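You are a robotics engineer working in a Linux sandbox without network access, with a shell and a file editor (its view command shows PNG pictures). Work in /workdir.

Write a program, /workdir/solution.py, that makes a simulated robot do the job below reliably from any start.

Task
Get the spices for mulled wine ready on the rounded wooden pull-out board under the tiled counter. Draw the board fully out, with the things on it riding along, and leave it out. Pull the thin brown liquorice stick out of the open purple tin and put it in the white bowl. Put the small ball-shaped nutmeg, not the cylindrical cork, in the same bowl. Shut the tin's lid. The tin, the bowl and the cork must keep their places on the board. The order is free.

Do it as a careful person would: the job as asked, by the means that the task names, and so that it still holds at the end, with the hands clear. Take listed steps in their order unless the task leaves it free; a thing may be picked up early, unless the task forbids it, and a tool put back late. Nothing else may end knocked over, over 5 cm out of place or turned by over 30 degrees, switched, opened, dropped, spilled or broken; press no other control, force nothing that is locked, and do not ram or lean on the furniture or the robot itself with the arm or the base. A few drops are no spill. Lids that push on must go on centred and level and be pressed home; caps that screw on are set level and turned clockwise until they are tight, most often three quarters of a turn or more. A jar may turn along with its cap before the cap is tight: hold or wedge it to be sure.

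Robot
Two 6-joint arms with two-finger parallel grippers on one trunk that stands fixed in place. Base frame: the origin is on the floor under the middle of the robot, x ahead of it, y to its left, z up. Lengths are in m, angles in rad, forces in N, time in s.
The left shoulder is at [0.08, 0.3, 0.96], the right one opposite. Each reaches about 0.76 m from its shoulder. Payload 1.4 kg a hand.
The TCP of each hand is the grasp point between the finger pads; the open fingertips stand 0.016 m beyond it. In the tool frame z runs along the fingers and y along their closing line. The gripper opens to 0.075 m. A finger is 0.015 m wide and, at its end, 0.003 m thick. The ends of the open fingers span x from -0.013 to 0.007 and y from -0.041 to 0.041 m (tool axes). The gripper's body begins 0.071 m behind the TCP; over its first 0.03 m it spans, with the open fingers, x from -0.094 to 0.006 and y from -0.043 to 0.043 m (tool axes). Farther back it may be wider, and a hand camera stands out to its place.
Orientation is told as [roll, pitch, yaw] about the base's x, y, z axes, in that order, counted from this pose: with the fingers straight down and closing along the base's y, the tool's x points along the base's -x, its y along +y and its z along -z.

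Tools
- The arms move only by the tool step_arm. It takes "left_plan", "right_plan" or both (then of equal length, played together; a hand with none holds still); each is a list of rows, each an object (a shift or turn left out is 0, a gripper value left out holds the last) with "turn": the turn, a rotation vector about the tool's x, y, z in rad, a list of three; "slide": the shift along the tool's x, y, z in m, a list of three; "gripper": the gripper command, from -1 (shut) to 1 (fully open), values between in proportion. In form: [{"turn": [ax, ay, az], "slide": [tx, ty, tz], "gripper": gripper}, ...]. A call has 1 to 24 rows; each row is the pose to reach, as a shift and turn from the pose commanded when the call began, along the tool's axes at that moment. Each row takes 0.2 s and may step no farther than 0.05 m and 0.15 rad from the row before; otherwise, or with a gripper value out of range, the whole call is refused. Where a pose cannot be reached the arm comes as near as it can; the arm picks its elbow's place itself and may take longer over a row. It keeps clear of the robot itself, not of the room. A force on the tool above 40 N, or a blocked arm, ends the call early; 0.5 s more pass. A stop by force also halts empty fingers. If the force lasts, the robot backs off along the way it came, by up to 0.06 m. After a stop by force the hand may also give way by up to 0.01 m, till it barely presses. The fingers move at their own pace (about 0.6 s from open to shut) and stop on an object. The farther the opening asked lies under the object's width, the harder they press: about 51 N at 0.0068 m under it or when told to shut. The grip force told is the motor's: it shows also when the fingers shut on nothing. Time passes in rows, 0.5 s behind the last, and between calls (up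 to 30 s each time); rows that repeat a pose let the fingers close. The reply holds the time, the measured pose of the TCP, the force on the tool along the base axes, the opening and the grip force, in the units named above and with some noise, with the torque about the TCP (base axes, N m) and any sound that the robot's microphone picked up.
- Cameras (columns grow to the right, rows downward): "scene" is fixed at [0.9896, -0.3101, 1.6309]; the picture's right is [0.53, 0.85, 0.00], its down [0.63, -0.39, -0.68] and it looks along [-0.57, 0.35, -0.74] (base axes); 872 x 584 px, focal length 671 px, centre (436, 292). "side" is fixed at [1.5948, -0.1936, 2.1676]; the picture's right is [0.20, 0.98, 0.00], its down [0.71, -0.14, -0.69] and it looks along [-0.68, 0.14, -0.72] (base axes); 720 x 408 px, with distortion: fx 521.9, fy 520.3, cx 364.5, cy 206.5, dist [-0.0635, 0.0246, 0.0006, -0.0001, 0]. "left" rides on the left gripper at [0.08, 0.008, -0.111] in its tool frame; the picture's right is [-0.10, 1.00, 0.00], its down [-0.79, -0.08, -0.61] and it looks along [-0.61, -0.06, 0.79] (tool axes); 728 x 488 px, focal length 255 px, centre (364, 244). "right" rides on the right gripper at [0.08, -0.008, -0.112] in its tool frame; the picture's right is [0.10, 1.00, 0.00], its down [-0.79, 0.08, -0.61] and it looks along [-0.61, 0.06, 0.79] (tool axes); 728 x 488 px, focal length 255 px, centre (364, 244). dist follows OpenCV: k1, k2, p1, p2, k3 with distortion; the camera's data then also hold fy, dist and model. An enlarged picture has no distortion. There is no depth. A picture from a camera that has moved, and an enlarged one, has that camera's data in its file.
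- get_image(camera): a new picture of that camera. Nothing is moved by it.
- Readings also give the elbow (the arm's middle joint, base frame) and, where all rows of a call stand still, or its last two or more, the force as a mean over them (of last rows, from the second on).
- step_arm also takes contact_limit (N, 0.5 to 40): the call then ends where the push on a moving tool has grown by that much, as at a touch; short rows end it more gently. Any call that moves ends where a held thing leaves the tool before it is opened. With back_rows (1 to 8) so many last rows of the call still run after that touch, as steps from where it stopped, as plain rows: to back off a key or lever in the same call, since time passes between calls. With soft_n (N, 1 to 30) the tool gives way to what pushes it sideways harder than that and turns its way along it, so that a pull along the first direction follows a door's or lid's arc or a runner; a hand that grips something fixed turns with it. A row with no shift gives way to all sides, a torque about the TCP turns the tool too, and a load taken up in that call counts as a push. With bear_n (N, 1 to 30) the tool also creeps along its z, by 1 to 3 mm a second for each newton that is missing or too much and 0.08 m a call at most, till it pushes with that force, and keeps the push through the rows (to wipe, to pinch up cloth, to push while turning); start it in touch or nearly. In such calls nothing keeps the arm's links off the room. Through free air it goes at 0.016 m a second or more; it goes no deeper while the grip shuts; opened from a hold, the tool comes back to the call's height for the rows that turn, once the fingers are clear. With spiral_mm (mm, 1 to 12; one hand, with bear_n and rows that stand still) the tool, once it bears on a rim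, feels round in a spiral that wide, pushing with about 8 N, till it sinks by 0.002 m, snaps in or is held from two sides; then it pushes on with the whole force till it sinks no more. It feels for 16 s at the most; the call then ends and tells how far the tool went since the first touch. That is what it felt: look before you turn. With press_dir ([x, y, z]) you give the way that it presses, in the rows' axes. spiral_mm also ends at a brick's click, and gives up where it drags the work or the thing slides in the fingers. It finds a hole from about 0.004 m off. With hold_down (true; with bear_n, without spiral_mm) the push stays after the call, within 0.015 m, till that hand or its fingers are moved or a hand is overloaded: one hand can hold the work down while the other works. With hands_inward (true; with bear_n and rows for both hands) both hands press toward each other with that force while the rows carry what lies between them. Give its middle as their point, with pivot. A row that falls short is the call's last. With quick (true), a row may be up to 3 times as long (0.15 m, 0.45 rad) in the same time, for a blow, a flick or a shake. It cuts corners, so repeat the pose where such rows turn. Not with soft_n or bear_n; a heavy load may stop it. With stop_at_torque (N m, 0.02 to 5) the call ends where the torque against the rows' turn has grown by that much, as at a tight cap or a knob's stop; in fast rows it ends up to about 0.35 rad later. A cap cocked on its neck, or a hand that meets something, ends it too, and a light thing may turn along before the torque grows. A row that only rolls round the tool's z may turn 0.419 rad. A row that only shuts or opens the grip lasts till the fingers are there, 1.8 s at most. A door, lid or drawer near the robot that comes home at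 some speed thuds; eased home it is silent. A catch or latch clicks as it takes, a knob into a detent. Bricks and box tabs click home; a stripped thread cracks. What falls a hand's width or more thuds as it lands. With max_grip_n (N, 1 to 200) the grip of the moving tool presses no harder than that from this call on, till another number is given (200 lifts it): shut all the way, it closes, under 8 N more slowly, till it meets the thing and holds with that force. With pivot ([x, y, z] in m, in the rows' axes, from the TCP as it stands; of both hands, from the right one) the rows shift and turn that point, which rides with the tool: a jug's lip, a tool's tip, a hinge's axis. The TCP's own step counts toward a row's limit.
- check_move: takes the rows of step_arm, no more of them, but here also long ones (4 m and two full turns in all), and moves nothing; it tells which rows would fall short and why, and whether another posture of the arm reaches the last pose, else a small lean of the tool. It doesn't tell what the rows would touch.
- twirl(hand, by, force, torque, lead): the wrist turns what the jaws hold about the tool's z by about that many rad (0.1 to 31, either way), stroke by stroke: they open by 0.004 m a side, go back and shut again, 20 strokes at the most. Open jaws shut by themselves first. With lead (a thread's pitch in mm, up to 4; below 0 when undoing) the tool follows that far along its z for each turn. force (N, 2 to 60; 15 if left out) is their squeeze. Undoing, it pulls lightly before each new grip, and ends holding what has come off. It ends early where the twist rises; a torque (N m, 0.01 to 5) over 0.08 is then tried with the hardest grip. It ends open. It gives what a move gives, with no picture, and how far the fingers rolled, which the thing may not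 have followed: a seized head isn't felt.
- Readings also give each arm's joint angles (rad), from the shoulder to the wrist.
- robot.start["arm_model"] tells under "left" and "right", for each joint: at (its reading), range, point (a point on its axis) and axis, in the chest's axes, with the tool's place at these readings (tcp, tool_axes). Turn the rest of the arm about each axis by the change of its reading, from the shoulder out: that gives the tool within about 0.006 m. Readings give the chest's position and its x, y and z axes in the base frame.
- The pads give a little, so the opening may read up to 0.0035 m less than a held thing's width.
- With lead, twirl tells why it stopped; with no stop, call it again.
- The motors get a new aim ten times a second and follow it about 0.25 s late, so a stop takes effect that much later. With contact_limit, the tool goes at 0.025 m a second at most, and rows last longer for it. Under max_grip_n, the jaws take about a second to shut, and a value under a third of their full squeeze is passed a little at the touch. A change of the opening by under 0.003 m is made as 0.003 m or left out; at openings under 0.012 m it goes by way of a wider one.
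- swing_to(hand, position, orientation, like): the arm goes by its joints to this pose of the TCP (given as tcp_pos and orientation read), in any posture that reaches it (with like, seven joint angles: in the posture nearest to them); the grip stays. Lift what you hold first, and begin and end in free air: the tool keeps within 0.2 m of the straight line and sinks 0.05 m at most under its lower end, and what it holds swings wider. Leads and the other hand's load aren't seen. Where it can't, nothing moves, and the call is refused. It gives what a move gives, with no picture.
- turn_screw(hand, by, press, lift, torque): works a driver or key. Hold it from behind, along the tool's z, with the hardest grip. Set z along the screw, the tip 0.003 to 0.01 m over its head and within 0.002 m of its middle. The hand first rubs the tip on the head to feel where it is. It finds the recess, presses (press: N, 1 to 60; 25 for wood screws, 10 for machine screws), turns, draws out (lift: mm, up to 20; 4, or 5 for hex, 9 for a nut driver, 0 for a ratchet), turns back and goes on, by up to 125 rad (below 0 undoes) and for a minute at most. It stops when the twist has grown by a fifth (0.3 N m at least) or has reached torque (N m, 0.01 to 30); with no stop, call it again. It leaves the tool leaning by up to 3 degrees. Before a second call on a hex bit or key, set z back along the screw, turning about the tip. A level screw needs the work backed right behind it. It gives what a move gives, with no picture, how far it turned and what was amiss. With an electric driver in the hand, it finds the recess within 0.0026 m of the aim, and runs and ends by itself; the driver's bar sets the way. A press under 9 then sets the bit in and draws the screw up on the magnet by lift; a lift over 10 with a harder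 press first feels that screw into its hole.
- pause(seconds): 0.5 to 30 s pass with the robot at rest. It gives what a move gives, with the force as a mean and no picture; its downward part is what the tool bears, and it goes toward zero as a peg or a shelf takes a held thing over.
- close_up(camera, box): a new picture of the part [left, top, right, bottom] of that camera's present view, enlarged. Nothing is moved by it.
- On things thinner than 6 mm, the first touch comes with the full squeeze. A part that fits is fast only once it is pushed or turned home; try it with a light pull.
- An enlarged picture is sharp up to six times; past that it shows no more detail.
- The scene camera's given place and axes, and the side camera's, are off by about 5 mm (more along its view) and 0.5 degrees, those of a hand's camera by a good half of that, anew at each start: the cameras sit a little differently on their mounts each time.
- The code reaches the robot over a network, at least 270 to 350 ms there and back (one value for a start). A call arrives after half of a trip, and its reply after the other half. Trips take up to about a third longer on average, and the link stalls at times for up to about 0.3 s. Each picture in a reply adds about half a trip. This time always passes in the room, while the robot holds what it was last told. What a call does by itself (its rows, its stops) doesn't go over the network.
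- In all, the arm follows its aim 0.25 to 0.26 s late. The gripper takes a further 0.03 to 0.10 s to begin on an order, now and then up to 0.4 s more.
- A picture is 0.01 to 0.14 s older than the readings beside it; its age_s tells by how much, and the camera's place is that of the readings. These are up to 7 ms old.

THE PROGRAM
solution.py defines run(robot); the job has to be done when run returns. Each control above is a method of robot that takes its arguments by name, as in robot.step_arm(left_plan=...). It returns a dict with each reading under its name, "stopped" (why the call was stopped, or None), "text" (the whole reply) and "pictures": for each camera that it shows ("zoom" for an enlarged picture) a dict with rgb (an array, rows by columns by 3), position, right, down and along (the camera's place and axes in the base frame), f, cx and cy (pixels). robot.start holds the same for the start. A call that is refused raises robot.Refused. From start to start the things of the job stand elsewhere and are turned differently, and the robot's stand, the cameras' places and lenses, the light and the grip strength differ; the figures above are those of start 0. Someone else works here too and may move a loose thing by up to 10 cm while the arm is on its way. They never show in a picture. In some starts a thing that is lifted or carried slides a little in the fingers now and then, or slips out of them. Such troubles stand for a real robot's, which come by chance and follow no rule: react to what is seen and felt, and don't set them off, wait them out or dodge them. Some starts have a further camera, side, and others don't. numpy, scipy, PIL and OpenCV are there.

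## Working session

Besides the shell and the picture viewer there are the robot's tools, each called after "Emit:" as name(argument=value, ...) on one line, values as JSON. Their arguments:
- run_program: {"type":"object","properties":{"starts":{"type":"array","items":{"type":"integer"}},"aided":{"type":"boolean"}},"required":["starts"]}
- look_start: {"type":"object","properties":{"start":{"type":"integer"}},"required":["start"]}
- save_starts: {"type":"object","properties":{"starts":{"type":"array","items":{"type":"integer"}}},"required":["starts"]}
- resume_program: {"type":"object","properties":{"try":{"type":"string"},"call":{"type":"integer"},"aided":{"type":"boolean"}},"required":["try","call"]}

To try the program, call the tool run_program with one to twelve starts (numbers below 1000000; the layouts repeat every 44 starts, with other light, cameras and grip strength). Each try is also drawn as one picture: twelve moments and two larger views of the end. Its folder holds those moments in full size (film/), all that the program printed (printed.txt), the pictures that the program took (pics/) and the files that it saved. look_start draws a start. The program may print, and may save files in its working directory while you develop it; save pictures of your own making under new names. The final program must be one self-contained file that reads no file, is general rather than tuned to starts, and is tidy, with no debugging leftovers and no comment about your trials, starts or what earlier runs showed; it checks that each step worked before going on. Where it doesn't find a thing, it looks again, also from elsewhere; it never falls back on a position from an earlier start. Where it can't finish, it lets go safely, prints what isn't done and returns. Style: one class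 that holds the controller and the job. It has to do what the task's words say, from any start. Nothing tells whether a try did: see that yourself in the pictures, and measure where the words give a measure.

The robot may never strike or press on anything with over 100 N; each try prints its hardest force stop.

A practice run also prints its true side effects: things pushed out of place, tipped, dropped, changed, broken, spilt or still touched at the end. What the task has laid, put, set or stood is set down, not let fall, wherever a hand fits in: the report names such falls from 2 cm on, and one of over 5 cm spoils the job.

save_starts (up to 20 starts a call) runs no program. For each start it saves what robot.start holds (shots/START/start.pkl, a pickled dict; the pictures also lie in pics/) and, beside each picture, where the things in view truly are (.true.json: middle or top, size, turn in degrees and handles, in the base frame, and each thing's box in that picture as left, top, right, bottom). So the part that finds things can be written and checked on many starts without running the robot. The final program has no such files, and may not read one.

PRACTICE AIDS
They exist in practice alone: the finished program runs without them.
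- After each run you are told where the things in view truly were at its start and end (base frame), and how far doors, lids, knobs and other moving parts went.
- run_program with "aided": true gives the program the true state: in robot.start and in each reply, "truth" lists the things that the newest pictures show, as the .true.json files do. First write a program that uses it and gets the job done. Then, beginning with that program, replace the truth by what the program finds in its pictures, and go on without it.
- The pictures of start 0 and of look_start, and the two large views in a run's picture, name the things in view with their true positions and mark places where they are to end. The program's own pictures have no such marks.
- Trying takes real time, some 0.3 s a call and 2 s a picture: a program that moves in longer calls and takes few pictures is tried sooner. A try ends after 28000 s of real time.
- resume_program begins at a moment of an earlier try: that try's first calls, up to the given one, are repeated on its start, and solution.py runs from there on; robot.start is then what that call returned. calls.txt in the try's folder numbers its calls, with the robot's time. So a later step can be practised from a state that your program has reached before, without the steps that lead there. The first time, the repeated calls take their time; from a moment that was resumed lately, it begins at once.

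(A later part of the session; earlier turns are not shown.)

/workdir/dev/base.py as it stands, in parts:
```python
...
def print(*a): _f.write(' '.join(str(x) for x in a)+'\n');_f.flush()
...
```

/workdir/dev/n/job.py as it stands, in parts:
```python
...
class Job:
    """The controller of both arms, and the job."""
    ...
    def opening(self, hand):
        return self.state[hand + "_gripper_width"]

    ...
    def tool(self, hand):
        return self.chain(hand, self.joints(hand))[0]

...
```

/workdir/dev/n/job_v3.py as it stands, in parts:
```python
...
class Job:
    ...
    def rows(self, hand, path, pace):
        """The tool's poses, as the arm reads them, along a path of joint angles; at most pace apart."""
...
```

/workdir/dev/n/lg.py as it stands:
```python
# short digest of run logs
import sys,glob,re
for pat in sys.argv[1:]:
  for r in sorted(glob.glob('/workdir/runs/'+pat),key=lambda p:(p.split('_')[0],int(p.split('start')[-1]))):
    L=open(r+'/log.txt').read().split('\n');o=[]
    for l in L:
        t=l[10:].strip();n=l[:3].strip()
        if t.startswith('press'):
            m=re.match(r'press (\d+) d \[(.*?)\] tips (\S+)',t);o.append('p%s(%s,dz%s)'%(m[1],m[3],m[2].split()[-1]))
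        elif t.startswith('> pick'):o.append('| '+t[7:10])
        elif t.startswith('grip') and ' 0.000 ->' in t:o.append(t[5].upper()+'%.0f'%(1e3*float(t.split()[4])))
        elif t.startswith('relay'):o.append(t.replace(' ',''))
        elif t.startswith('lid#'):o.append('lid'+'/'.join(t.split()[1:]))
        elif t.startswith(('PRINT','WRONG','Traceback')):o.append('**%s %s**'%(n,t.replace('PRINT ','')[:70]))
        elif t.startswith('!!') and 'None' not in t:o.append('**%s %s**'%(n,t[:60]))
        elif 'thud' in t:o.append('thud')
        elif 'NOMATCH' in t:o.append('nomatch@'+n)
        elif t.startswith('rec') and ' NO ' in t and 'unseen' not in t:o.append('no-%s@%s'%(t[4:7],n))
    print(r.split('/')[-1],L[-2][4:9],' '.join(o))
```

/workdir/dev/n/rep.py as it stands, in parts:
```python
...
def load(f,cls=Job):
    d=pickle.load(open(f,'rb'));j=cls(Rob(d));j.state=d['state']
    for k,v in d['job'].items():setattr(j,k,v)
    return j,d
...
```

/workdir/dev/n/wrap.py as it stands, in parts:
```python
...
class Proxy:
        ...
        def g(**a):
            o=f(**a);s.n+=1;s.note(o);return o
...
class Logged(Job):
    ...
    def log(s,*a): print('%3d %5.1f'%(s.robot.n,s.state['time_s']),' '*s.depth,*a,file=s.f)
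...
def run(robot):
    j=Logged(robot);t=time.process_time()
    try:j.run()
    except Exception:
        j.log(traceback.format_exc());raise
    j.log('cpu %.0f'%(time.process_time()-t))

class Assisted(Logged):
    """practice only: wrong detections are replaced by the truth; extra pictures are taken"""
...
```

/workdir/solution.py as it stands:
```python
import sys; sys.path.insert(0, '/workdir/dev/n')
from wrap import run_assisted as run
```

Emit:
run_program(starts=[16,45,46,49,53,54,66,60,72,71,69,57], aided=true)

```text
start 16: the program ran to its end; ended at 258 s after 151 calls; force stops 0; side effects: none; picture: runs/029_start16/film.png
truly, at the start (base frame, m): pull-out board middle [0.799, 0.215, 0.786], slid to 0.05 (shut 0.0, open 0.2); liquorice root middle [0.515, 0.214, 0.809], turned -45.0 degrees; soup bowl middle [0.554, 0.013, 0.83], turned -55.0 degrees; nutmeg middle [0.454, 0.162, 0.809], turned -168.0 degrees; sweet tin lid middle [0.463, 0.162, 0.918], turned to 110.0 degrees (shut 0.0, open 110.0); sweet tin middle [0.518, 0.217, 0.832], turned 135.0 degrees; cork middle [0.709, 0.054, 0.821], turned -45.0 degrees
truly, at the end (base frame, m): pull-out board middle [0.693, 0.109, 0.786], slid to 0.1999 (shut 0.0, open 0.2); liquorice root middle [0.448, -0.096, 0.817], turned -19.0 degrees; soup bowl middle [0.448, -0.093, 0.83], turned -55.0 degrees; nutmeg middle [0.45, -0.078, 0.813], turned -125.0 degrees; sweet tin lid middle [0.421, 0.116, 0.868], turned to -0.0 degrees (shut 0.0, open 110.0); sweet tin middle [0.421, 0.116, 0.832], turned 135.0 degrees; spark button middle [0.191, 0.877, 0.916], slid to -0.0 (shut 0.0, open 0.004)
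truly, parts that move: pull-out board slides from 0 (shut) to 200 (open) mm: 50 at the start, 50 to 200 on the way, 199.9 at the end; sweet tin lid turns from 0 (shut) to 110 (open) degrees: 110 at the start, -0 to 110 on the way, -0 at the end; spark button slides from 0 (shut) to 4 (open) mm: -0 at the start, -0 to -0 on the way, -0 at the end
Done.

start 45: the program ran to its end; ended at 308 s after 185 calls; force stops 0; side effects: none; picture: runs/029_start45/film.png
truly, at the start (base frame, m): pull-out board middle [0.869, 0.215, 0.786], slid to 0.05 (shut 0.0, open 0.2); liquorice root middle [0.677, 0.122, 0.809], turned -45.0 degrees; soup bowl middle [0.716, -0.037, 0.83], turned -45.0 degrees; nutmeg middle [0.61, 0.026, 0.809], turned -13.0 degrees; sweet tin lid middle [0.626, 0.07, 0.918], turned to 110.0 degrees (shut 0.0, open 110.0); sweet tin middle [0.681, 0.125, 0.832], turned 135.0 degrees
truly, at the end (base frame, m): pull-out board middle [0.763, 0.109, 0.786], slid to 0.1999 (shut 0.0, open 0.2); liquorice root middle [0.611, -0.143, 0.818], turned -119.0 degrees; soup bowl middle [0.61, -0.144, 0.83], turned -45.0 degrees; nutmeg middle [0.634, -0.146, 0.813], turned -10.0 degrees; sweet tin lid middle [0.577, 0.02, 0.868], turned to -0.0 degrees (shut 0.0, open 110.0)
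truly, parts that move: pull-out board slides from 0 (shut) to 200 (open) mm: 50 at the start, 50 to 200 on the way, 199.9 at the end; sweet tin lid turns from 0 (shut) to 110 (open) degrees: 110 at the start, -0 to 110 on the way, -0 at the end; spark button slides from 0 (shut) to 4 (open) mm: -0 at the start, -0 to -0 on the way, -0 at the end
Done.

start 46: the program ran to its end; ended at 249 s after 143 calls; force stops 0; side effects: none; picture: runs/029_start46/film.png
truly, at the start (base frame, m): pull-out board middle [0.799, 0.215, 0.786], slid to 0.05 (shut 0.0, open 0.2); liquorice root middle [0.537, 0.191, 0.809], turned -45.0 degrees; soup bowl middle [0.6, -0.006, 0.83], turned -34.0 degrees; nutmeg middle [0.463, 0.105, 0.809], turned 59.0 degrees; sweet tin lid middle [0.486, 0.14, 0.918], turned to 110.0 degrees (shut 0.0, open 110.0); sweet tin middle [0.541, 0.194, 0.832], turned 135.0 degrees; cork middle [0.732, 0.032, 0.821], turned -45.0 degrees
truly, at the end (base frame, m): pull-out board middle [0.693, 0.109, 0.786], slid to 0.1999 (shut 0.0, open 0.2); liquorice root middle [0.485, -0.119, 0.82], turned -52.0 degrees; soup bowl middle [0.493, -0.112, 0.83], turned -35.0 degrees; nutmeg middle [0.512, -0.101, 0.813], turned 56.0 degrees; sweet tin lid middle [0.437, 0.09, 0.868], turned to -0.0 degrees (shut 0.0, open 110.0); sweet tin middle [0.437, 0.089, 0.832], turned 135.0 degrees; spark button middle [0.191, 0.877, 0.916], slid to -0.0 (shut 0.0, open 0.004)
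truly, parts that move: pull-out board slides from 0 (shut) to 200 (open) mm: 50 at the start, 50 to 200 on the way, 199.9 at the end; sweet tin lid turns from 0 (shut) to 110 (open) degrees: 110 at the start, -0 to 110 on the way, -0 at the end; spark button slides from 0 (shut) to 4 (open) mm: -0 at the start, -0 to -0 on the way, -0 at the end
Done.

start 49: the program ran to its end; ended at 274 s after 154 calls; force stops 0; side effects: none; picture: runs/029_start49/film.png
truly, at the start (base frame, m): pull-out board middle [0.799, 0.144, 0.786], slid to 0.05 (shut 0.0, open 0.2); liquorice root middle [0.543, 0.115, 0.809], turned -45.0 degrees; soup bowl middle [0.617, -0.08, 0.83], turned -37.0 degrees; nutmeg middle [0.461, 0.036, 0.809], turned 19.0 degrees; sweet tin lid middle [0.492, 0.063, 0.918], turned to 110.0 degrees (shut 0.0, open 110.0); sweet tin middle [0.547, 0.118, 0.832], turned 135.0 degrees; cork middle [0.738, -0.045, 0.821], turned -45.0 degrees
truly, at the end (base frame, m): pull-out board middle [0.693, 0.038, 0.786], slid to 0.1999 (shut 0.0, open 0.2); liquorice root middle [0.51, -0.185, 0.818], turned -15.0 degrees; soup bowl middle [0.511, -0.186, 0.83], turned -37.0 degrees; nutmeg middle [0.508, -0.209, 0.813], turned 14.0 degrees; sweet tin lid middle [0.443, 0.014, 0.868], turned to -0.0 degrees (shut 0.0, open 110.0); spark button middle [0.191, 0.806, 0.916], slid to -0.0 (shut 0.0, open 0.004); small burner knob middle [0.259, 0.874, 0.917], turned to 0.0 degrees (shut 0.0, open 160.0)
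truly, parts that move: pull-out board slides from 0 (shut) to 200 (open) mm: 50 at the start, 50 to 200 on the way, 199.9 at the end; sweet tin lid turns from 0 (shut) to 110 (open) degrees: 110 at the start, -0 to 110 on the way, -0 at the end; spark button slides from 0 (shut) to 4 (open) mm: -0 at the start, -0 to -0 on the way, -0 at the end; small burner knob turns from 0 (shut) to 160 (open) degrees: 0 at the start, 0 to 0 on the way, 0 at the end
Done.

start 53: the program ran to its end; ended at 386 s after 216 calls; force stops 0; side effects: none; picture: runs/029_start53/film.png
truly, at the start (base frame, m): pull-out board middle [0.834, 0.179, 0.786], slid to 0.05 (shut 0.0, open 0.2); liquorice root middle [0.569, 0.159, 0.809], turned -45.0 degrees; soup bowl middle [0.641, -0.048, 0.83], turned 41.0 degrees; nutmeg middle [0.535, 0.078, 0.809], turned -46.0 degrees; sweet tin lid middle [0.518, 0.108, 0.918], turned to 110.0 degrees (shut 0.0, open 110.0); sweet tin middle [0.573, 0.163, 0.832], turned 135.0 degrees
truly, at the end (base frame, m): pull-out board middle [0.728, 0.073, 0.786], slid to 0.1999 (shut 0.0, open 0.2); liquorice root middle [0.548, -0.163, 0.818], turned -88.0 degrees; soup bowl middle [0.535, -0.155, 0.83], turned 40.0 degrees; nutmeg middle [0.531, -0.161, 0.813], turned -48.0 degrees; sweet tin lid middle [0.473, 0.06, 0.868], turned to -0.0 degrees (shut 0.0, open 110.0); spark button middle [0.226, 0.841, 0.916], slid to -0.0 (shut 0.0, open 0.004)
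truly, parts that move: pull-out board slides from 0 (shut) to 200 (open) mm: 50 at the start, 50 to 200 on the way, 199.9 at the end; sweet tin lid turns from 0 (shut) to 110 (open) degrees: 110 at the start, -0 to 110 on the way, -0 at the end; spark button slides from 0 (shut) to 4 (open) mm: -0 at the start, -0 to -0 on the way, -0 at the end
Done.

start 54: the program ran to its end; ended at 246 s after 148 calls; force stops 0; side effects: none; picture: runs/029_start54/film.png
truly, at the start (base frame, m): pull-out board middle [0.834, 0.109, 0.786], slid to 0.05 (shut 0.0, open 0.2); liquorice root middle [0.593, 0.065, 0.809], turned -45.0 degrees; soup bowl middle [0.657, -0.131, 0.83], turned 122.0 degrees; nutmeg middle [0.491, 0.026, 0.809], turned 95.0 degrees; sweet tin lid middle [0.541, 0.014, 0.918], turned to 110.0 degrees (shut 0.0, open 110.0); sweet tin middle [0.596, 0.069, 0.832], turned 135.0 degrees; cork middle [0.787, -0.094, 0.821], turned -45.0 degrees
truly, at the end (base frame, m): pull-out board middle [0.728, 0.003, 0.786], slid to 0.1999 (shut 0.0, open 0.2); liquorice root middle [0.546, -0.236, 0.816], turned -18.0 degrees; soup bowl middle [0.551, -0.237, 0.83], turned 122.0 degrees; nutmeg middle [0.564, -0.224, 0.813], turned 92.0 degrees; sweet tin lid middle [0.492, -0.035, 0.868], turned to -0.0 degrees (shut 0.0, open 110.0); small burner knob middle [0.294, 0.839, 0.917], turned to 0.0 degrees (shut 0.0, open 160.0)
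truly, parts that move: pull-out board slides from 0 (shut) to 200 (open) mm: 50 at the start, 50 to 200 on the way, 199.9 at the end; sweet tin lid turns from 0 (shut) to 110 (open) degrees: 110 at the start, -0 to 110 on the way, -0 at the end; small burner knob turns from 0 (shut) to 160 (open) degrees: 0 at the start, 0 to 0 on the way, 0 at the end; spark button slides from 0 (shut) to 4 (open) mm: -0 at the start, -0 to -0 on the way, -0 at the end
Done.

start 66: the program ran to its end; ended at 256 s after 143 calls; force stops 0; side effects: none; picture: runs/029_start66/film.png
truly, at the start (base frame, m): pull-out board middle [0.834, 0.109, 0.786], slid to 0.05 (shut 0.0, open 0.2); liquorice root middle [0.636, 0.021, 0.809], turned -45.0 degrees; soup bowl middle [0.675, -0.138, 0.83], turned -45.0 degrees; nutmeg middle [0.501, -0.005, 0.809], turned -136.0 degrees; sweet tin lid middle [0.585, -0.03, 0.918], turned to 110.0 degrees (shut 0.0, open 110.0); sweet tin middle [0.64, 0.025, 0.832], turned 135.0 degrees
truly, at the end (base frame, m): pull-out board middle [0.728, 0.003, 0.786], slid to 0.1999 (shut 0.0, open 0.2); liquorice root middle [0.568, -0.248, 0.817], turned 29.0 degrees; soup bowl middle [0.569, -0.244, 0.83], turned -45.0 degrees; nutmeg middle [0.568, -0.233, 0.813], turned -131.0 degrees; sweet tin lid middle [0.539, -0.078, 0.868], turned to -0.0 degrees (shut 0.0, open 110.0); spark button middle [0.226, 0.771, 0.916], slid to -0.0 (shut 0.0, open 0.004); small burner knob middle [0.294, 0.839, 0.917], turned to 0.0 degrees (shut 0.0, open 160.0)
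truly, parts that move: pull-out board slides from 0 (shut) to 200 (open) mm: 50 at the start, 50 to 200 on the way, 199.9 at the end; sweet tin lid turns from 0 (shut) to 110 (open) degrees: 110 at the start, -0 to 110 on the way, -0 at the end; spark button slides from 0 (shut) to 4 (open) mm: -0 at the start, -0 to -0 on the way, -0 at the end; small burner knob turns from 0 (shut) to 160 (open) degrees: 0 at the start, 0 to 0 on the way, 0 at the end
Done.

start 60: the program ran to its end; ended at 264 s after 157 calls; force stops 0; side effects: none; picture: runs/029_start60/film.png
truly, at the start (base frame, m): pull-out board middle [0.799, 0.215, 0.786], slid to 0.05 (shut 0.0, open 0.2); liquorice root middle [0.515, 0.214, 0.809], turned -45.0 degrees; soup bowl middle [0.554, 0.013, 0.83], turned -55.0 degrees; nutmeg middle [0.454, 0.162, 0.809], turned -168.0 degrees; sweet tin lid middle [0.463, 0.162, 0.918], turned to 110.0 degrees (shut 0.0, open 110.0); sweet tin middle [0.518, 0.217, 0.832], turned 135.0 degrees; cork middle [0.709, 0.054, 0.821], turned -45.0 degrees
truly, at the end (base frame, m): pull-out board middle [0.693, 0.109, 0.786], slid to 0.1999 (shut 0.0, open 0.2); liquorice root middle [0.446, -0.086, 0.816], turned -33.0 degrees; soup bowl middle [0.448, -0.093, 0.83], turned -55.0 degrees; nutmeg middle [0.431, -0.116, 0.813], turned -150.0 degrees; sweet tin lid middle [0.418, 0.115, 0.868], turned to -0.0 degrees (shut 0.0, open 110.0); sweet tin middle [0.418, 0.115, 0.832], turned 134.0 degrees; spark button middle [0.191, 0.877, 0.916], slid to -0.0 (shut 0.0, open 0.004)
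truly, parts that move: pull-out board slides from 0 (shut) to 200 (open) mm: 50 at the start, 50 to 200 on the way, 199.9 at the end; sweet tin lid turns from 0 (shut) to 110 (open) degrees: 110 at the start, -0 to 110 on the way, -0 at the end; spark button slides from 0 (shut) to 4 (open) mm: -0 at the start, -0 to -0 on the way, -0 at the end
Done.

start 72: the program ran to its end; ended at 330 s after 192 calls; force stops 0; side effects: none; picture: runs/029_start72/film.png
truly, at the start (base frame, m): pull-out board middle [0.799, 0.215, 0.786], slid to 0.05 (shut 0.0, open 0.2); liquorice root middle [0.54, 0.188, 0.809], turned -45.0 degrees; soup bowl middle [0.579, 0.029, 0.83], turned -45.0 degrees; nutmeg middle [0.485, 0.136, 0.809], turned 132.0 degrees; sweet tin lid middle [0.489, 0.137, 0.918], turned to 110.0 degrees (shut 0.0, open 110.0); sweet tin middle [0.544, 0.192, 0.832], turned 135.0 degrees; cork middle [0.735, 0.029, 0.821], turned -45.0 degrees
truly, at the end (base frame, m): pull-out board middle [0.693, 0.109, 0.786], slid to 0.1999 (shut 0.0, open 0.2); liquorice root middle [0.483, -0.068, 0.818], turned -22.0 degrees; soup bowl middle [0.473, -0.077, 0.83], turned -45.0 degrees; nutmeg middle [0.474, -0.08, 0.813], turned 163.0 degrees; sweet tin lid middle [0.441, 0.087, 0.868], turned to -0.0 degrees (shut 0.0, open 110.0); sweet tin middle [0.441, 0.087, 0.832], turned 135.0 degrees
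truly, parts that move: pull-out board slides from 0 (shut) to 200 (open) mm: 50 at the start, 50 to 200 on the way, 199.9 at the end; sweet tin lid turns from 0 (shut) to 110 (open) degrees: 110 at the start, -0 to 110 on the way, -0 at the end
the left hand doesn't hold the stick
Done.

start 71: the program ran to its end; ended at 315 s after 181 calls; force stops 2, the hardest at 40 N; side effects: none; picture: runs/029_start71/film.png
truly, at the start (base frame, m): pull-out board middle [0.869, 0.144, 0.786], slid to 0.05 (shut 0.0, open 0.2); liquorice root middle [0.712, 0.016, 0.809], turned -45.0 degrees; soup bowl middle [0.751, -0.143, 0.83], turned -45.0 degrees; nutmeg middle [0.583, 0.019, 0.809], turned 109.0 degrees; sweet tin lid middle [0.661, -0.035, 0.918], turned to 110.0 degrees (shut 0.0, open 110.0); sweet tin middle [0.716, 0.02, 0.832], turned 135.0 degrees
truly, at the end (base frame, m): pull-out board middle [0.763, 0.038, 0.786], slid to 0.1999 (shut 0.0, open 0.2); liquorice root middle [0.644, -0.235, 0.821], turned -15.0 degrees; soup bowl middle [0.645, -0.249, 0.83], turned -45.0 degrees; nutmeg middle [0.645, -0.25, 0.814], turned 127.0 degrees; sweet tin lid middle [0.61, -0.086, 0.868], turned to -0.0 degrees (shut 0.0, open 110.0)
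truly, parts that move: pull-out board slides from 0 (shut) to 200 (open) mm: 50 at the start, 50 to 200 on the way, 199.9 at the end; sweet tin lid turns from 0 (shut) to 110 (open) degrees: 110 at the start, -0 to 110 on the way, -0 at the end; spark button slides from 0 (shut) to 4 (open) mm: -0 at the start, -0 to -0 on the way, -0 at the end
Done.

start 69: the program ran to its end; ended at 395 s after 221 calls; force stops 0; side effects: none; picture: runs/029_start69/film.png
truly, at the start (base frame, m): pull-out board middle [0.869, 0.215, 0.786], slid to 0.05 (shut 0.0, open 0.2); liquorice root middle [0.6, 0.199, 0.809], turned -45.0 degrees; soup bowl middle [0.659, 0.007, 0.83], turned -52.0 degrees; nutmeg middle [0.557, 0.113, 0.809], turned 119.0 degrees; sweet tin lid middle [0.548, 0.148, 0.918], turned to 110.0 degrees (shut 0.0, open 110.0); sweet tin middle [0.603, 0.203, 0.832], turned 135.0 degrees
truly, at the end (base frame, m): pull-out board middle [0.763, 0.109, 0.786], slid to 0.1999 (shut 0.0, open 0.2); liquorice root middle [0.568, -0.111, 0.822], turned -125.0 degrees; soup bowl middle [0.553, -0.099, 0.83], turned -52.0 degrees; nutmeg middle [0.546, -0.099, 0.813], turned 85.0 degrees; sweet tin lid middle [0.498, 0.097, 0.868], turned to -0.0 degrees (shut 0.0, open 110.0); sweet tin middle [0.497, 0.097, 0.832], turned 135.0 degrees
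truly, parts that move: pull-out board slides from 0 (shut) to 200 (open) mm: 50 at the start, 50 to 200 on the way, 199.9 at the end; sweet tin lid turns from 0 (shut) to 110 (open) degrees: 110 at the start, -0 to 110 on the way, -0 at the end
Done.

start 57: the program ran to its end; ended at 308 s after 185 calls; force stops 0; side effects: none; picture: runs/029_start57/film.png
truly, at the start (base frame, m): pull-out board middle [0.834, 0.179, 0.786], slid to 0.05 (shut 0.0, open 0.2); liquorice root middle [0.648, 0.08, 0.809], turned -45.0 degrees; soup bowl middle [0.708, -0.094, 0.83], turned 141.0 degrees; nutmeg middle [0.584, 0.026, 0.809], turned -57.0 degrees; sweet tin lid middle [0.597, 0.029, 0.918], turned to 110.0 degrees (shut 0.0, open 110.0); sweet tin middle [0.652, 0.083, 0.832], turned 135.0 degrees
truly, at the end (base frame, m): pull-out board middle [0.728, 0.073, 0.786], slid to 0.1999 (shut 0.0, open 0.2); liquorice root middle [0.598, -0.208, 0.819], turned -39.0 degrees; soup bowl middle [0.602, -0.2, 0.83], turned 141.0 degrees; nutmeg middle [0.616, -0.183, 0.813], turned -60.0 degrees; sweet tin lid middle [0.55, -0.019, 0.868], turned to -0.0 degrees (shut 0.0, open 110.0); spark button middle [0.226, 0.841, 0.916], slid to -0.0 (shut 0.0, open 0.004)
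truly, parts that move: pull-out board slides from 0 (shut) to 200 (open) mm: 50 at the start, 50 to 200 on the way, 199.9 at the end; sweet tin lid turns from 0 (shut) to 110 (open) degrees: 110 at the start, -0 to 110 on the way, -0 at the end; spark button slides from 0 (shut) to 4 (open) mm: -0 at the start, -0 to -0 on the way, -0 at the end
Done.
```

```bash
cd /workdir/dev/n; cat > mv.py <<'EOF'
# true displacements of things between the logged views
import pickle,glob,sys
import numpy as np
for pat in sys.argv[1:]:
 for r in sorted(glob.glob('/workdir/runs/'+pat)):
  last={};o=[]
  for f in sorted(glob.glob(r+'/v*.pkl')):
    d=pickle.load(open(f,'rb'));T=d['T']
    for n in ('sweet tin','soup bowl','cork','nutmeg','liquorice root'):
        if n in d['fresh'] and 'pull-out board' in T:
            b=T['pull-out board'].get('now',.05);c=np.array(T[n]['centre'][:2])+(b-.05)*np.array([1,1])/2**.5
            if n in last and .004<np.linalg.norm(c-last[n])<.11 and abs(T[n]['centre'][2]-last[n+'z'])<.003 and not(n[0] in 'nl' and T[n]['centre'][2]>.812): o.append('%s %s t%.0f %s'%(f[-7:-4],n[-6:],d['state']['time_s'],((c-last[n])*1e3).round()))
            last[n]=c;last[n+'z']=T[n]['centre'][2]
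  print(r[14:],*o,sep=' | ')
EOF
python3 lg.py '029_*'; python3 mv.py '029_*'; grep -B12 -A12 "doesn't hold" /workdir/runs/029_start72/log.txt | cut -c1-180; grep -B6 -A6 '!! .*stopped' /workdir/runs/029_start71/log.txt | cut -c1-250
```

```text
029_start16 252.3 no-nut@5 R30 | sti p2(810.4,dz-6.4) L9 lid110/110.0 R0 thud p3(880.6,dz-1.5) lid0/-0.0 | nut p2(807.3,dz0.) R19 lid0/-0.0 **151 Done.**
029_start45 303.3 no-nut@5 R30 | sti p2(807.1,dz-5.6) L9 relay15 lid110/110.0 R0 thud p3(870.3,dz-0.8) lid0/-0.0 | nut p2(798.7,dz-11.6) R18 no-sti@140 | sti p2(797.6,dz-6.4) R9 lid0/-0.0 **185 Done.**
029_start46 243.2 R30 | sti p2(798.5,dz-14.9) L9 lid110/110.0 R0 thud p3(872.0,dz-3.2) lid0/-0.0 | nut p2(799.3,dz-6.7) R22 lid0/-0.0 **143 Done.**
029_start49 265.8 R28 | sti p2(799.0,dz-21.5) R9 lid110/110.0 R0 thud p3(872.0,dz-2.) lid0/-0.0 | nut p2(797.6,dz-10.7) R24 lid0/-0.0 **154 Done.**
029_start53 380.0 R30 | sti p2(800.9,dz-12.4) L9 relay-0 lid110/110.0 R0 thud p3(874.0,dz-1.) lid0/-0.0 | nut p2(801.5,dz-7.5) R24 no-sti@139 | sti p2(793.8,dz-18.8) L9 relay16 | sti p2(800.2,dz-5.4) R9 lid0/-0.0 **216 Done.**
029_start54 241.6 R28 | sti p2(799.1,dz-11.2) R9 nomatch@78 lid110/110.0 R0 thud p3(868.0,dz-6.9) lid0/-0.0 | nut p2(797.2,dz-7.6) R17 lid0/-0.0 **148 Done.**
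029_start57 301.6 no-nut@5 no-nut@6 R34 | sti p2(803.8,dz-10.6) L9 relay18 nomatch@84 lid110/110.0 R0 thud p3(878.2,dz-1.5) lid0/-0.0 | nut p2(807.3,dz-4.7) R23 | sti nomatch@148 p2(808.2,dz0.1) R9 lid0/-0.0 **185 Done.**
029_start60 258.9 no-nut@5 nomatch@13 R31 no-sti@55 | sti p2(810.5,dz-2.8) L9 lid110/110.0 R0 thud p3(878.1,dz-1.5) lid0/-0.0 | nut p2(803.8,dz-5.) R19 lid0/-0.0 **157 Done.**
029_start66 249.9 R28 | sti p2(801.2,dz-17.4) R9 lid110/110.0 R0 thud p3(868.8,dz-6.3) lid0/-0.0 | nut p2(797.7,dz-11.5) R21 lid0/-0.0 **143 Done.**
029_start69 388.7 R29 | sti p2(801.3,dz-8.4) L9 relay-2 lid110/110.0 R0 thud p3(880.4,dz-0.5) lid0/-0.0 | nut p2(806.2,dz-4.3) R22 no-sti@141 | sti p2(798.2,dz-12.) L9 relay3 | sti p2(806.7,dz-1.8) R10 lid0/-0.0 **221 Done.**
029_start71 309.8 R29 | sti no-sti@61 **67 !! left stopped in row 4 (left hand): the force on the tool ** **69 !! left stopped in row 4 (left hand): the force on the tool ** p2(795.9,dz-18.9) L9 relay20 lid110/110.0 R0 thud p3(872.9,dz-2.4) lid0/-0.0 | nut p2(799.7,dz-6.8) R23 no-sti@138 | sti p2(798.7,dz-12.8) R9 lid0/-0.0 **181 Done.**
029_start72 325.3 no-nut@5 R29 | sti p2(809.9,dz-0.7) L9 relay-1 lid110/110.0 R0 thud p3(880.1,dz-1.3) lid0/-0.0 | nut p2(808.7,dz-0.4) R24 no-sti@130 | sti p2(805.1,dz-8.8) L0 **149 the left hand doesn't hold the stick** | sti p2(804.0,dz-5.7) L9 lid0/-0.0 **192 Done.**
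029_start16 | 012 et tin t124 [4. 1.] | 022 et tin t233 [5. 4.]
029_start45
029_start46
029_start49
029_start53 | 020 et tin t233 [3. 3.]
029_start54
029_start57 | 022 et tin t219 [4. 3.]
029_start60 | 024 et tin t239 [5. 3.]
029_start66 | 011 et tin t137 [5. 3.]
029_start69
029_start71
029_start72 | 028 e root t266 [54. 61.]
134 231.3  > pick stick
134 231.3   plan right stick board -inf 
134 231.3   plan left stick board 15 tilt 21
134 231.3   bowlplan left 7
138 238.6   look#26 left 122/144 OK d [ 0.6 -0.7 -1.2] [-0.4  0.1  0.2] err [-0.2 -0.3 -0.5 -1.2 -0.4  2.9] [-15.7   6.6   2.4]
139 240.2   grip left 0.026 -> 0.0259 F [0.9 0.2 1.2]
139 240.2   plan left stick board 15 tilt 21
142 245.5   look#27 left 101/146 OK d [-0.6  2.2 -0.6] [ 0.4  0.1 -0.4] err [-0.4 -0.1 -0.6 -1.  -0.2  2.2] [-16.6   6.3   2.8]
142 245.5     rec stick board nears:0.60 tin:0.15 bow:0.00 boa:0.60 err [-0.  2.  0.] dyaw -0 
148 255.3   press 2 d [ 5.8 -0.9 -8.8] tips 805.1 F [ 1.  -0.9  4.1]
149 257.2   grip left 0.000 -> 0.0000 F [-1.2  1.2  2.4]
149 257.2   grasp miss [-7.9  1.9 -2.2] [-0.5 -2.1  0.1]
149 257.2  PRINT the left hand doesn't hold the stick
149 257.2  > back_off
150 258.4   grip left 0.020 -> 0.0200 F [-1.   0.3  4.1]
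151 260.2  > locate stick
154 266.2   look#28 scene 54/85 True dtin [0. 0.] off [-1.6  3.9]
154 266.2     rec stick board tin:0.04 bow:-0.09 boa:0.60 err [ 1. -3.  0.] dyaw -0 
154 266.2  > pick stick
154 266.2   plan right stick board -inf 
154 266.2   plan left stick board 15 tilt 21
154 266.2   bowlplan left 7
157 272.4   look#29 left 126/155 OK d [ 0.3 -2.   0.1] [-0.7  0.1  0.2] err [-0.5  0.  -0.6 -1.4 -0.8  2.6] [-17.1   6.4   3. ]
158 274.0   grip left 0.026 -> 0.0259 F [-1.   0.6 -0.5]
158 274.0   plan left stick board 15 tilt 21
 58  91.8   grip left 0.026 -> 0.0264 F [ 0.5  0.1 -2.5]
 58  91.8   plan left stick tin -9 tilt 50
 61  98.3   look#10 left 168/229 OK d [-3.6 -2.2  4.1] [0.9 1.1 0.6] err [-0.4  1.1 -0.1  3.6  1.4  1.2] [-0.  -6.9  4.2]
 61  98.3     rec stick NO nears:0.10  
 62  98.3   look#11 scene 54/60 True dtin [-0.2  0.1] off [  1.9 -10.6]
 62  98.3     rec stick tin nears:0.41 tin:0.42 boa:0.22 err [ 8. -4.  0.] dyaw -1 
 67 107.4   !! left stopped in row 4 (left hand): the force on the tool passed its limit at 40 N (the readings are from after the stop); the commanded pose is now the measured one [] F [ 2.1 -1.4 -1.9]
 69 110.7   !! left stopped in row 4 (left hand): the force on the tool passed its limit at 40 N (the readings are from after the stop); the commanded pose is now the measured one [] F [10.5 -6.4 -2.3]
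 69 110.7   press 2 d [ -4.    2.7 -18.9] tips 795.9 F [10.5 -6.4 -2.3]
 70 112.9   grip left 0.000 -> 0.0087 F [ 5.2 -3.8 -1.8]
 70 112.9   grasp miss [-8.9  0.3 -8.7] [-0.1 -0.4  0.2]
 71 115.0  > put_down left
 71 115.0   bowlplan left -inf
 71 115.0   bowlplan right 9
```

```bash
cd /workdir/dev/n; cat >> wrap.py <<'EOF'

class Dropper(Assisted):
    """practice only: the fingers open once or twice on the way, to try the recovery"""
    def __init__(s,r):
        Assisted.__init__(s,r);g=np.random.default_rng(int(abs(sum(r.start['left_force']+r.start['right_torque']))*1e4))
        s.due={'stick':g.integers(1,8),'nutmeg':g.integers(1,7)}
    def step(s,hand,rows,**o):
        if s.held and 'slide' in rows[0] and len(rows)>1:
            n=s.held[0];s.due[n]-=1
            if s.due[n]==0:
                Assisted.step(s,hand,rows[:max(1,len(rows)//2)],**o)
                s.log('PRINT DROP',n,'from %.0f'%((s.tool(hand)[2,3]-.8)*1e3))
                Job.step(s,hand,[{'gripper':2*(s.opening(hand)+.012)/.075-1}]);Job.step(s,hand,[{'gripper':-1}],max_grip_n=25)
                s.state['stopped']='the thing left the tool';return
        Assisted.step(s,hand,rows,**o)
def run_dropping(robot):
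    j=Dropper(robot);t=time.process_time()
    try:j.run()
    except Exception:
        j.log(traceback.format_exc());raise
    j.log('cpu %.0f'%(time.process_time()-t))
EOF
printf "import sys; sys.path.insert(0, '/workdir/dev/n')\nfrom wrap import run_dropping as run\n" > ../../solution.py
```

```text
(no output)
```

Emit:
run_program(starts=[44,47,48,50,52,55,56,58,59,61], aided=true)

```text
start 44: the program ran to its end; ended at 523 s after 273 calls; force stops 0; side effects: none; picture: runs/030_start44/film.png
truly, at the start (base frame, m): pull-out board middle [0.799, 0.215, 0.786], slid to 0.05 (shut 0.0, open 0.2); liquorice root middle [0.552, 0.176, 0.809], turned -45.0 degrees; soup bowl middle [0.656, -0.044, 0.83], turned -140.0 degrees; nutmeg middle [0.492, 0.091, 0.809], turned -161.0 degrees; sweet tin lid middle [0.501, 0.125, 0.918], turned to 110.0 degrees (shut 0.0, open 110.0); sweet tin middle [0.556, 0.18, 0.832], turned 135.0 degrees
truly, at the end (base frame, m): pull-out board middle [0.693, 0.109, 0.786], slid to 0.1991 (shut 0.0, open 0.2); liquorice root middle [0.559, -0.16, 0.818], turned 67.0 degrees; soup bowl middle [0.551, -0.149, 0.83], turned -140.0 degrees; nutmeg middle [0.548, -0.149, 0.813], turned -83.0 degrees; sweet tin lid middle [0.451, 0.074, 0.868], turned to -0.0 degrees (shut 0.0, open 110.0); sweet tin middle [0.45, 0.074, 0.832], turned 135.0 degrees
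truly, parts that move: pull-out board slides from 0 (shut) to 200 (open) mm: 50 at the start, 50 to 200 on the way, 199.1 at the end; sweet tin lid turns from 0 (shut) to 110 (open) degrees: 110 at the start, -0 to 110 on the way, -0 at the end; spark button slides from 0 (shut) to 4 (open) mm: -0 at the start, -0 to -0 on the way, -0 at the end
the left arm was stopped: the thing left the tool
the right arm was stopped: the thing left the tool
the left hand doesn't hold the stick
the right hand doesn't hold the stick
Done.

start 47: the program ran to its end; ended at 365 s after 219 calls; force stops 0; side effects: none; picture: runs/030_start47/film.png
truly, at the start (base frame, m): pull-out board middle [0.905, 0.179, 0.786], slid to 0.05 (shut 0.0, open 0.2); liquorice root middle [0.704, 0.138, 0.809], turned -45.0 degrees; soup bowl middle [0.77, -0.084, 0.83], turned 51.0 degrees; nutmeg middle [0.646, 0.064, 0.809], turned -57.0 degrees; sweet tin lid middle [0.652, 0.087, 0.918], turned to 110.0 degrees (shut 0.0, open 110.0); sweet tin middle [0.707, 0.141, 0.832], turned 135.0 degrees
truly, at the end (base frame, m): pull-out board middle [0.799, 0.073, 0.786], slid to 0.1999 (shut 0.0, open 0.2); liquorice root middle [0.668, -0.198, 0.816], turned -8.0 degrees; soup bowl middle [0.664, -0.19, 0.83], turned 51.0 degrees; nutmeg middle [0.682, -0.182, 0.813], turned -77.0 degrees; sweet tin lid middle [0.587, 0.049, 0.868], turned to -0.0 degrees (shut 0.0, open 110.0); spark button middle [0.297, 0.841, 0.916], slid to -0.0 (shut 0.0, open 0.004)
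truly, parts that move: pull-out board slides from 0 (shut) to 200 (open) mm: 50 at the start, 50 to 200 on the way, 199.9 at the end; sweet tin lid turns from 0 (shut) to 110 (open) degrees: 110 at the start, -0 to 110 on the way, -0 at the end; spark button slides from 0 (shut) to 4 (open) mm: -0 at the start, -0 to -0 on the way, -0 at the end
the left hand doesn't hold the stick
the right arm was stopped: the thing left the tool
Done.

start 48: the program ran to its end; ended at 346 s after 205 calls; force stops 0; side effects: none; picture: runs/030_start48/film.png
truly, at the start (base frame, m): pull-out board middle [0.834, 0.179, 0.786], slid to 0.05 (shut 0.0, open 0.2); liquorice root middle [0.658, 0.071, 0.809], turned -45.0 degrees; soup bowl middle [0.697, -0.088, 0.83], turned -45.0 degrees; nutmeg middle [0.525, 0.083, 0.809], turned 130.0 degrees; sweet tin lid middle [0.606, 0.019, 0.918], turned to 110.0 degrees (shut 0.0, open 110.0); sweet tin middle [0.661, 0.074, 0.832], turned 135.0 degrees
truly, at the end (base frame, m): pull-out board middle [0.728, 0.073, 0.786], slid to 0.1999 (shut 0.0, open 0.2); liquorice root middle [0.585, -0.189, 0.816], turned -173.0 degrees; soup bowl middle [0.59, -0.194, 0.83], turned -45.0 degrees; nutmeg middle [0.587, -0.205, 0.813], turned 151.0 degrees; sweet tin lid middle [0.556, -0.031, 0.868], turned to -0.0 degrees (shut 0.0, open 110.0); spark button middle [0.226, 0.841, 0.916], slid to -0.0 (shut 0.0, open 0.004)
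truly, parts that move: pull-out board slides from 0 (shut) to 200 (open) mm: 50 at the start, 50 to 200 on the way, 199.9 at the end; sweet tin lid turns from 0 (shut) to 110 (open) degrees: 110 at the start, 0 to 110 on the way, -0 at the end; spark button slides from 0 (shut) to 4 (open) mm: -0 at the start, -0 to -0 on the way, -0 at the end
the left arm was stopped: the thing left the tool
the right arm was stopped: the thing left the tool
Done.

start 50: the program ran to its end; ended at 285 s after 169 calls; force stops 0; side effects: nutmeg was dropped, not set down; nutmeg was let fall 10 cm into its place; picture: runs/030_start50/film.png
truly, at the start (base frame, m): pull-out board middle [0.834, 0.179, 0.786], slid to 0.05 (shut 0.0, open 0.2); liquorice root middle [0.663, 0.065, 0.809], turned -45.0 degrees; soup bowl middle [0.702, -0.094, 0.83], turned -45.0 degrees; nutmeg middle [0.613, -0.006, 0.809], turned -123.0 degrees; sweet tin lid middle [0.612, 0.014, 0.918], turned to 110.0 degrees (shut 0.0, open 110.0); sweet tin middle [0.667, 0.069, 0.832], turned 135.0 degrees
truly, at the end (base frame, m): pull-out board middle [0.728, 0.073, 0.786], slid to 0.1999 (shut 0.0, open 0.2); liquorice root middle [0.593, -0.192, 0.818], turned -122.0 degrees; soup bowl middle [0.596, -0.2, 0.83], turned -45.0 degrees; nutmeg middle [0.612, -0.204, 0.813], turned -92.0 degrees; sweet tin lid middle [0.564, -0.035, 0.868], turned to -0.0 degrees (shut 0.0, open 110.0); spark button middle [0.226, 0.841, 0.916], slid to -0.0 (shut 0.0, open 0.004)
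truly, parts that move: pull-out board slides from 0 (shut) to 200 (open) mm: 50 at the start, 50 to 200 on the way, 199.9 at the end; sweet tin lid turns from 0 (shut) to 110 (open) degrees: 110 at the start, -0 to 110 on the way, -0 at the end; spark button slides from 0 (shut) to 4 (open) mm: -0 at the start, -0 to -0 on the way, -0 at the end
the left arm was stopped: the thing left the tool
the right arm was stopped: the thing left the tool
Done.

start 52: the program ran to its end; ended at 417 s after 241 calls; force stops 0; side effects: none; picture: runs/030_start52/film.png
truly, at the start (base frame, m): pull-out board middle [0.799, 0.215, 0.786], slid to 0.05 (shut 0.0, open 0.2); liquorice root middle [0.635, 0.093, 0.809], turned -45.0 degrees; soup bowl middle [0.674, -0.066, 0.83], turned -45.0 degrees; nutmeg middle [0.498, 0.1, 0.809], turned -132.0 degrees; sweet tin lid middle [0.584, 0.042, 0.918], turned to 110.0 degrees (shut 0.0, open 110.0); sweet tin middle [0.639, 0.097, 0.832], turned 135.0 degrees
truly, at the end (base frame, m): pull-out board middle [0.693, 0.109, 0.786], slid to 0.1998 (shut 0.0, open 0.2); liquorice root middle [0.573, -0.183, 0.818], turned -127.0 degrees; soup bowl middle [0.568, -0.172, 0.83], turned -45.0 degrees; nutmeg middle [0.564, -0.168, 0.813], turned -176.0 degrees; sweet tin lid middle [0.532, -0.003, 0.868], turned to -0.0 degrees (shut 0.0, open 110.0); spark button middle [0.191, 0.877, 0.916], slid to -0.0 (shut 0.0, open 0.004)
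truly, parts that move: pull-out board slides from 0 (shut) to 200 (open) mm: 50 at the start, 50 to 200 on the way, 199.8 at the end; sweet tin lid turns from 0 (shut) to 110 (open) degrees: 110 at the start, -0 to 110 on the way, -0 at the end; spark button slides from 0 (shut) to 4 (open) mm: -0 at the start, -0 to -0 on the way, -0 at the end
the left arm was stopped: the thing left the tool
the right arm was stopped: the thing left the tool
Done.

start 55: the program ran to its end; ended at 1987 s after 1086 calls; force stops 0; side effects: sweet tin tipped; sweet tin was pushed out of place; picture: runs/030_start55/film.png
truly, at the start (base frame, m): pull-out board middle [0.763, 0.179, 0.786], slid to 0.05 (shut 0.0, open 0.2); liquorice root middle [0.566, 0.091, 0.809], turned -45.0 degrees; soup bowl middle [0.605, -0.068, 0.83], turned -45.0 degrees; nutmeg middle [0.476, 0.043, 0.809], turned 128.0 degrees; sweet tin lid middle [0.515, 0.04, 0.918], turned to 110.0 degrees (shut 0.0, open 110.0); sweet tin middle [0.57, 0.095, 0.832], turned 135.0 degrees; cork middle [0.761, -0.068, 0.821], turned -45.0 degrees
truly, at the end (base frame, m): pull-out board middle [0.658, 0.074, 0.786], slid to 0.1994 (shut 0.0, open 0.2); liquorice root middle [0.494, -0.171, 0.816], turned -168.0 degrees; soup bowl middle [0.5, -0.174, 0.83], turned -45.0 degrees; nutmeg middle [0.366, -0.067, 0.809], turned 129.0 degrees; sweet tin lid middle [0.345, -0.116, 0.824], turned to 110.0 degrees (shut 0.0, open 110.0); spark button middle [0.156, 0.841, 0.916], slid to -0.0 (shut 0.0, open 0.004); sweet tin middle [0.399, -0.021, 0.863], turned 150.0 degrees
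truly, parts that move: pull-out board slides from 0 (shut) to 200 (open) mm: 50 at the start, 50 to 200 on the way, 199.4 at the end; sweet tin lid turns from 0 (shut) to 110 (open) degrees: 110 at the start, 109.9 to 110 on the way, 110 at the end; spark button slides from 0 (shut) to 4 (open) mm: -0 at the start, -0 to -0 on the way, -0 at the end
the right arm was stopped: the thing left the tool
the right camera doesn't make out the tin
the right camera doesn't make out the tin
the right camera doesn't make out the tin
the right camera doesn't make out the tin
the right camera doesn't make out the tin
the right camera doesn't make out the tin
the right camera doesn't make out the tin
the right camera doesn't make out the tin
the right camera doesn't make out the tin
the right camera doesn't make out the tin
the right camera doesn't make out the tin
the right camera doesn't make out the tin
the right camera doesn't make out the tin
the right camera doesn't make out the tin
the right camera doesn't make out the tin
the right camera doesn't make out the tin
Not done: lid shut; nutmeg in the bowl

start 56: the program ran to its end; ended at 417 s after 234 calls; force stops 0; side effects: nutmeg was dropped, not set down; nutmeg was let fall 5 cm into its place; picture: runs/030_start56/film.png
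truly, at the start (base frame, m): pull-out board middle [0.834, 0.179, 0.786], slid to 0.05 (shut 0.0, open 0.2); liquorice root middle [0.556, 0.173, 0.809], turned -45.0 degrees; soup bowl middle [0.626, -0.039, 0.83], turned 73.0 degrees; nutmeg middle [0.498, 0.079, 0.809], turned 158.0 degrees; sweet tin lid middle [0.504, 0.121, 0.918], turned to 110.0 degrees (shut 0.0, open 110.0); sweet tin middle [0.559, 0.176, 0.832], turned 135.0 degrees
truly, at the end (base frame, m): pull-out board middle [0.728, 0.073, 0.786], slid to 0.1999 (shut 0.0, open 0.2); liquorice root middle [0.523, -0.143, 0.816], turned -28.0 degrees; soup bowl middle [0.527, -0.146, 0.83], turned 82.0 degrees; nutmeg middle [0.505, -0.159, 0.811], turned 132.0 degrees; sweet tin lid middle [0.459, 0.071, 0.868], turned to -0.0 degrees (shut 0.0, open 110.0); spark button middle [0.226, 0.841, 0.916], slid to -0.0 (shut 0.0, open 0.004); sweet tin middle [0.458, 0.07, 0.832], turned 134.0 degrees
truly, parts that move: pull-out board slides from 0 (shut) to 200 (open) mm: 50 at the start, 50 to 200 on the way, 199.9 at the end; sweet tin lid turns from 0 (shut) to 110 (open) degrees: 110 at the start, -0 to 110 on the way, -0 at the end; spark button slides from 0 (shut) to 4 (open) mm: -0 at the start, -0 to -0 on the way, -0 at the end
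the left arm was stopped: the thing left the tool
the right arm was stopped: the thing left the tool
Done.

start 58: the program ran to its end; ended at 298 s after 179 calls; force stops 0; side effects: nutmeg was dropped, not set down; nutmeg was let fall 10 cm into its place; picture: runs/030_start58/film.png
truly, at the start (base frame, m): pull-out board middle [0.834, 0.179, 0.786], slid to 0.05 (shut 0.0, open 0.2); liquorice root middle [0.634, 0.095, 0.809], turned -45.0 degrees; soup bowl middle [0.672, -0.064, 0.83], turned -45.0 degrees; nutmeg middle [0.527, 0.044, 0.809], turned -103.0 degrees; sweet tin lid middle [0.582, 0.043, 0.918], turned to 110.0 degrees (shut 0.0, open 110.0); sweet tin middle [0.637, 0.098, 0.832], turned 135.0 degrees
truly, at the end (base frame, m): pull-out board middle [0.728, 0.073, 0.786], slid to 0.1999 (shut 0.0, open 0.2); liquorice root middle [0.561, -0.171, 0.816], turned -160.0 degrees; soup bowl middle [0.566, -0.17, 0.83], turned -45.0 degrees; nutmeg middle [0.56, -0.195, 0.813], turned -113.0 degrees; sweet tin lid middle [0.534, -0.007, 0.868], turned to -0.0 degrees (shut 0.0, open 110.0)
truly, parts that move: pull-out board slides from 0 (shut) to 200 (open) mm: 50 at the start, 50 to 200 on the way, 199.9 at the end; sweet tin lid turns from 0 (shut) to 110 (open) degrees: 110 at the start, -0 to 110 on the way, -0 at the end
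the left arm was stopped: the thing left the tool
the right arm was stopped: the thing left the tool
Done.

start 59: the program ran to its end; ended at 314 s after 179 calls; force stops 0; side effects: nutmeg was let fall 4 cm into its place; picture: runs/030_start59/film.png
truly, at the start (base frame, m): pull-out board middle [0.799, 0.215, 0.786], slid to 0.05 (shut 0.0, open 0.2); liquorice root middle [0.553, 0.129, 0.809], turned -45.0 degrees; soup bowl middle [0.592, -0.03, 0.83], turned -45.0 degrees; nutmeg middle [0.448, 0.123, 0.809], turned 109.0 degrees; sweet tin lid middle [0.502, 0.077, 0.918], turned to 110.0 degrees (shut 0.0, open 110.0); sweet tin middle [0.556, 0.132, 0.832], turned 135.0 degrees; cork middle [0.747, -0.03, 0.821], turned -45.0 degrees
truly, at the end (base frame, m): pull-out board middle [0.693, 0.109, 0.786], slid to 0.1999 (shut 0.0, open 0.2); liquorice root middle [0.479, -0.124, 0.818], turned 53.0 degrees; soup bowl middle [0.486, -0.136, 0.83], turned -45.0 degrees; nutmeg middle [0.49, -0.137, 0.813], turned 118.0 degrees; sweet tin lid middle [0.452, 0.027, 0.868], turned to -0.0 degrees (shut 0.0, open 110.0)
truly, parts that move: pull-out board slides from 0 (shut) to 200 (open) mm: 50 at the start, 50 to 200 on the way, 199.9 at the end; sweet tin lid turns from 0 (shut) to 110 (open) degrees: 110 at the start, -0 to 110 on the way, -0 at the end
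the left arm was stopped: the thing left the tool
the right arm was stopped: the thing left the tool
Done.

start 61: the program ran to its end; ended at 2402 s after 1374 calls; force stops 0; side effects: none; picture: runs/030_start61/film.png
truly, at the start (base frame, m): pull-out board middle [0.869, 0.215, 0.786], slid to 0.05 (shut 0.0, open 0.2); liquorice root middle [0.621, 0.126, 0.809], turned -45.0 degrees; soup bowl middle [0.66, -0.033, 0.83], turned -45.0 degrees; nutmeg middle [0.545, 0.065, 0.809], turned -45.0 degrees; sweet tin lid middle [0.569, 0.074, 0.918], turned to 110.0 degrees (shut 0.0, open 110.0); sweet tin middle [0.624, 0.129, 0.832], turned 135.0 degrees
truly, at the end (base frame, m): pull-out board middle [0.763, 0.109, 0.786], slid to 0.1999 (shut 0.0, open 0.2); liquorice root middle [0.554, -0.143, 0.817], turned -116.0 degrees; soup bowl middle [0.554, -0.139, 0.83], turned -45.0 degrees; nutmeg middle [0.428, -0.059, 0.809], turned -64.0 degrees; sweet tin lid middle [0.521, 0.025, 0.868], turned to -0.0 degrees (shut 0.0, open 110.0)
truly, parts that move: pull-out board slides from 0 (shut) to 200 (open) mm: 50 at the start, 50 to 200 on the way, 199.9 at the end; sweet tin lid turns from 0 (shut) to 110 (open) degrees: 110 at the start, -0 to 110 on the way, -0 at the end; spark button slides from 0 (shut) to 4 (open) mm: -0 at the start, -0 to -0 on the way, -0 at the end
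the left arm was stopped: the thing left the tool
the right hand doesn't hold the nutmeg
the nutmeg is nowhere to be seen
the nutmeg is nowhere to be seen
the nutmeg is nowhere to be seen
the nutmeg is nowhere to be seen
the nutmeg is nowhere to be seen
the nutmeg is nowhere to be seen
the nutmeg is nowhere to be seen
the nutmeg is nowhere to be seen
the nutmeg is nowhere to be seen
the nutmeg is nowhere to be seen
the nutmeg is nowhere to be seen
the nutmeg is nowhere to be seen
the nutmeg is nowhere to be seen
the nutmeg is nowhere to be seen
the nutmeg is nowhere to be seen
Not done: nutmeg in the bowl
```

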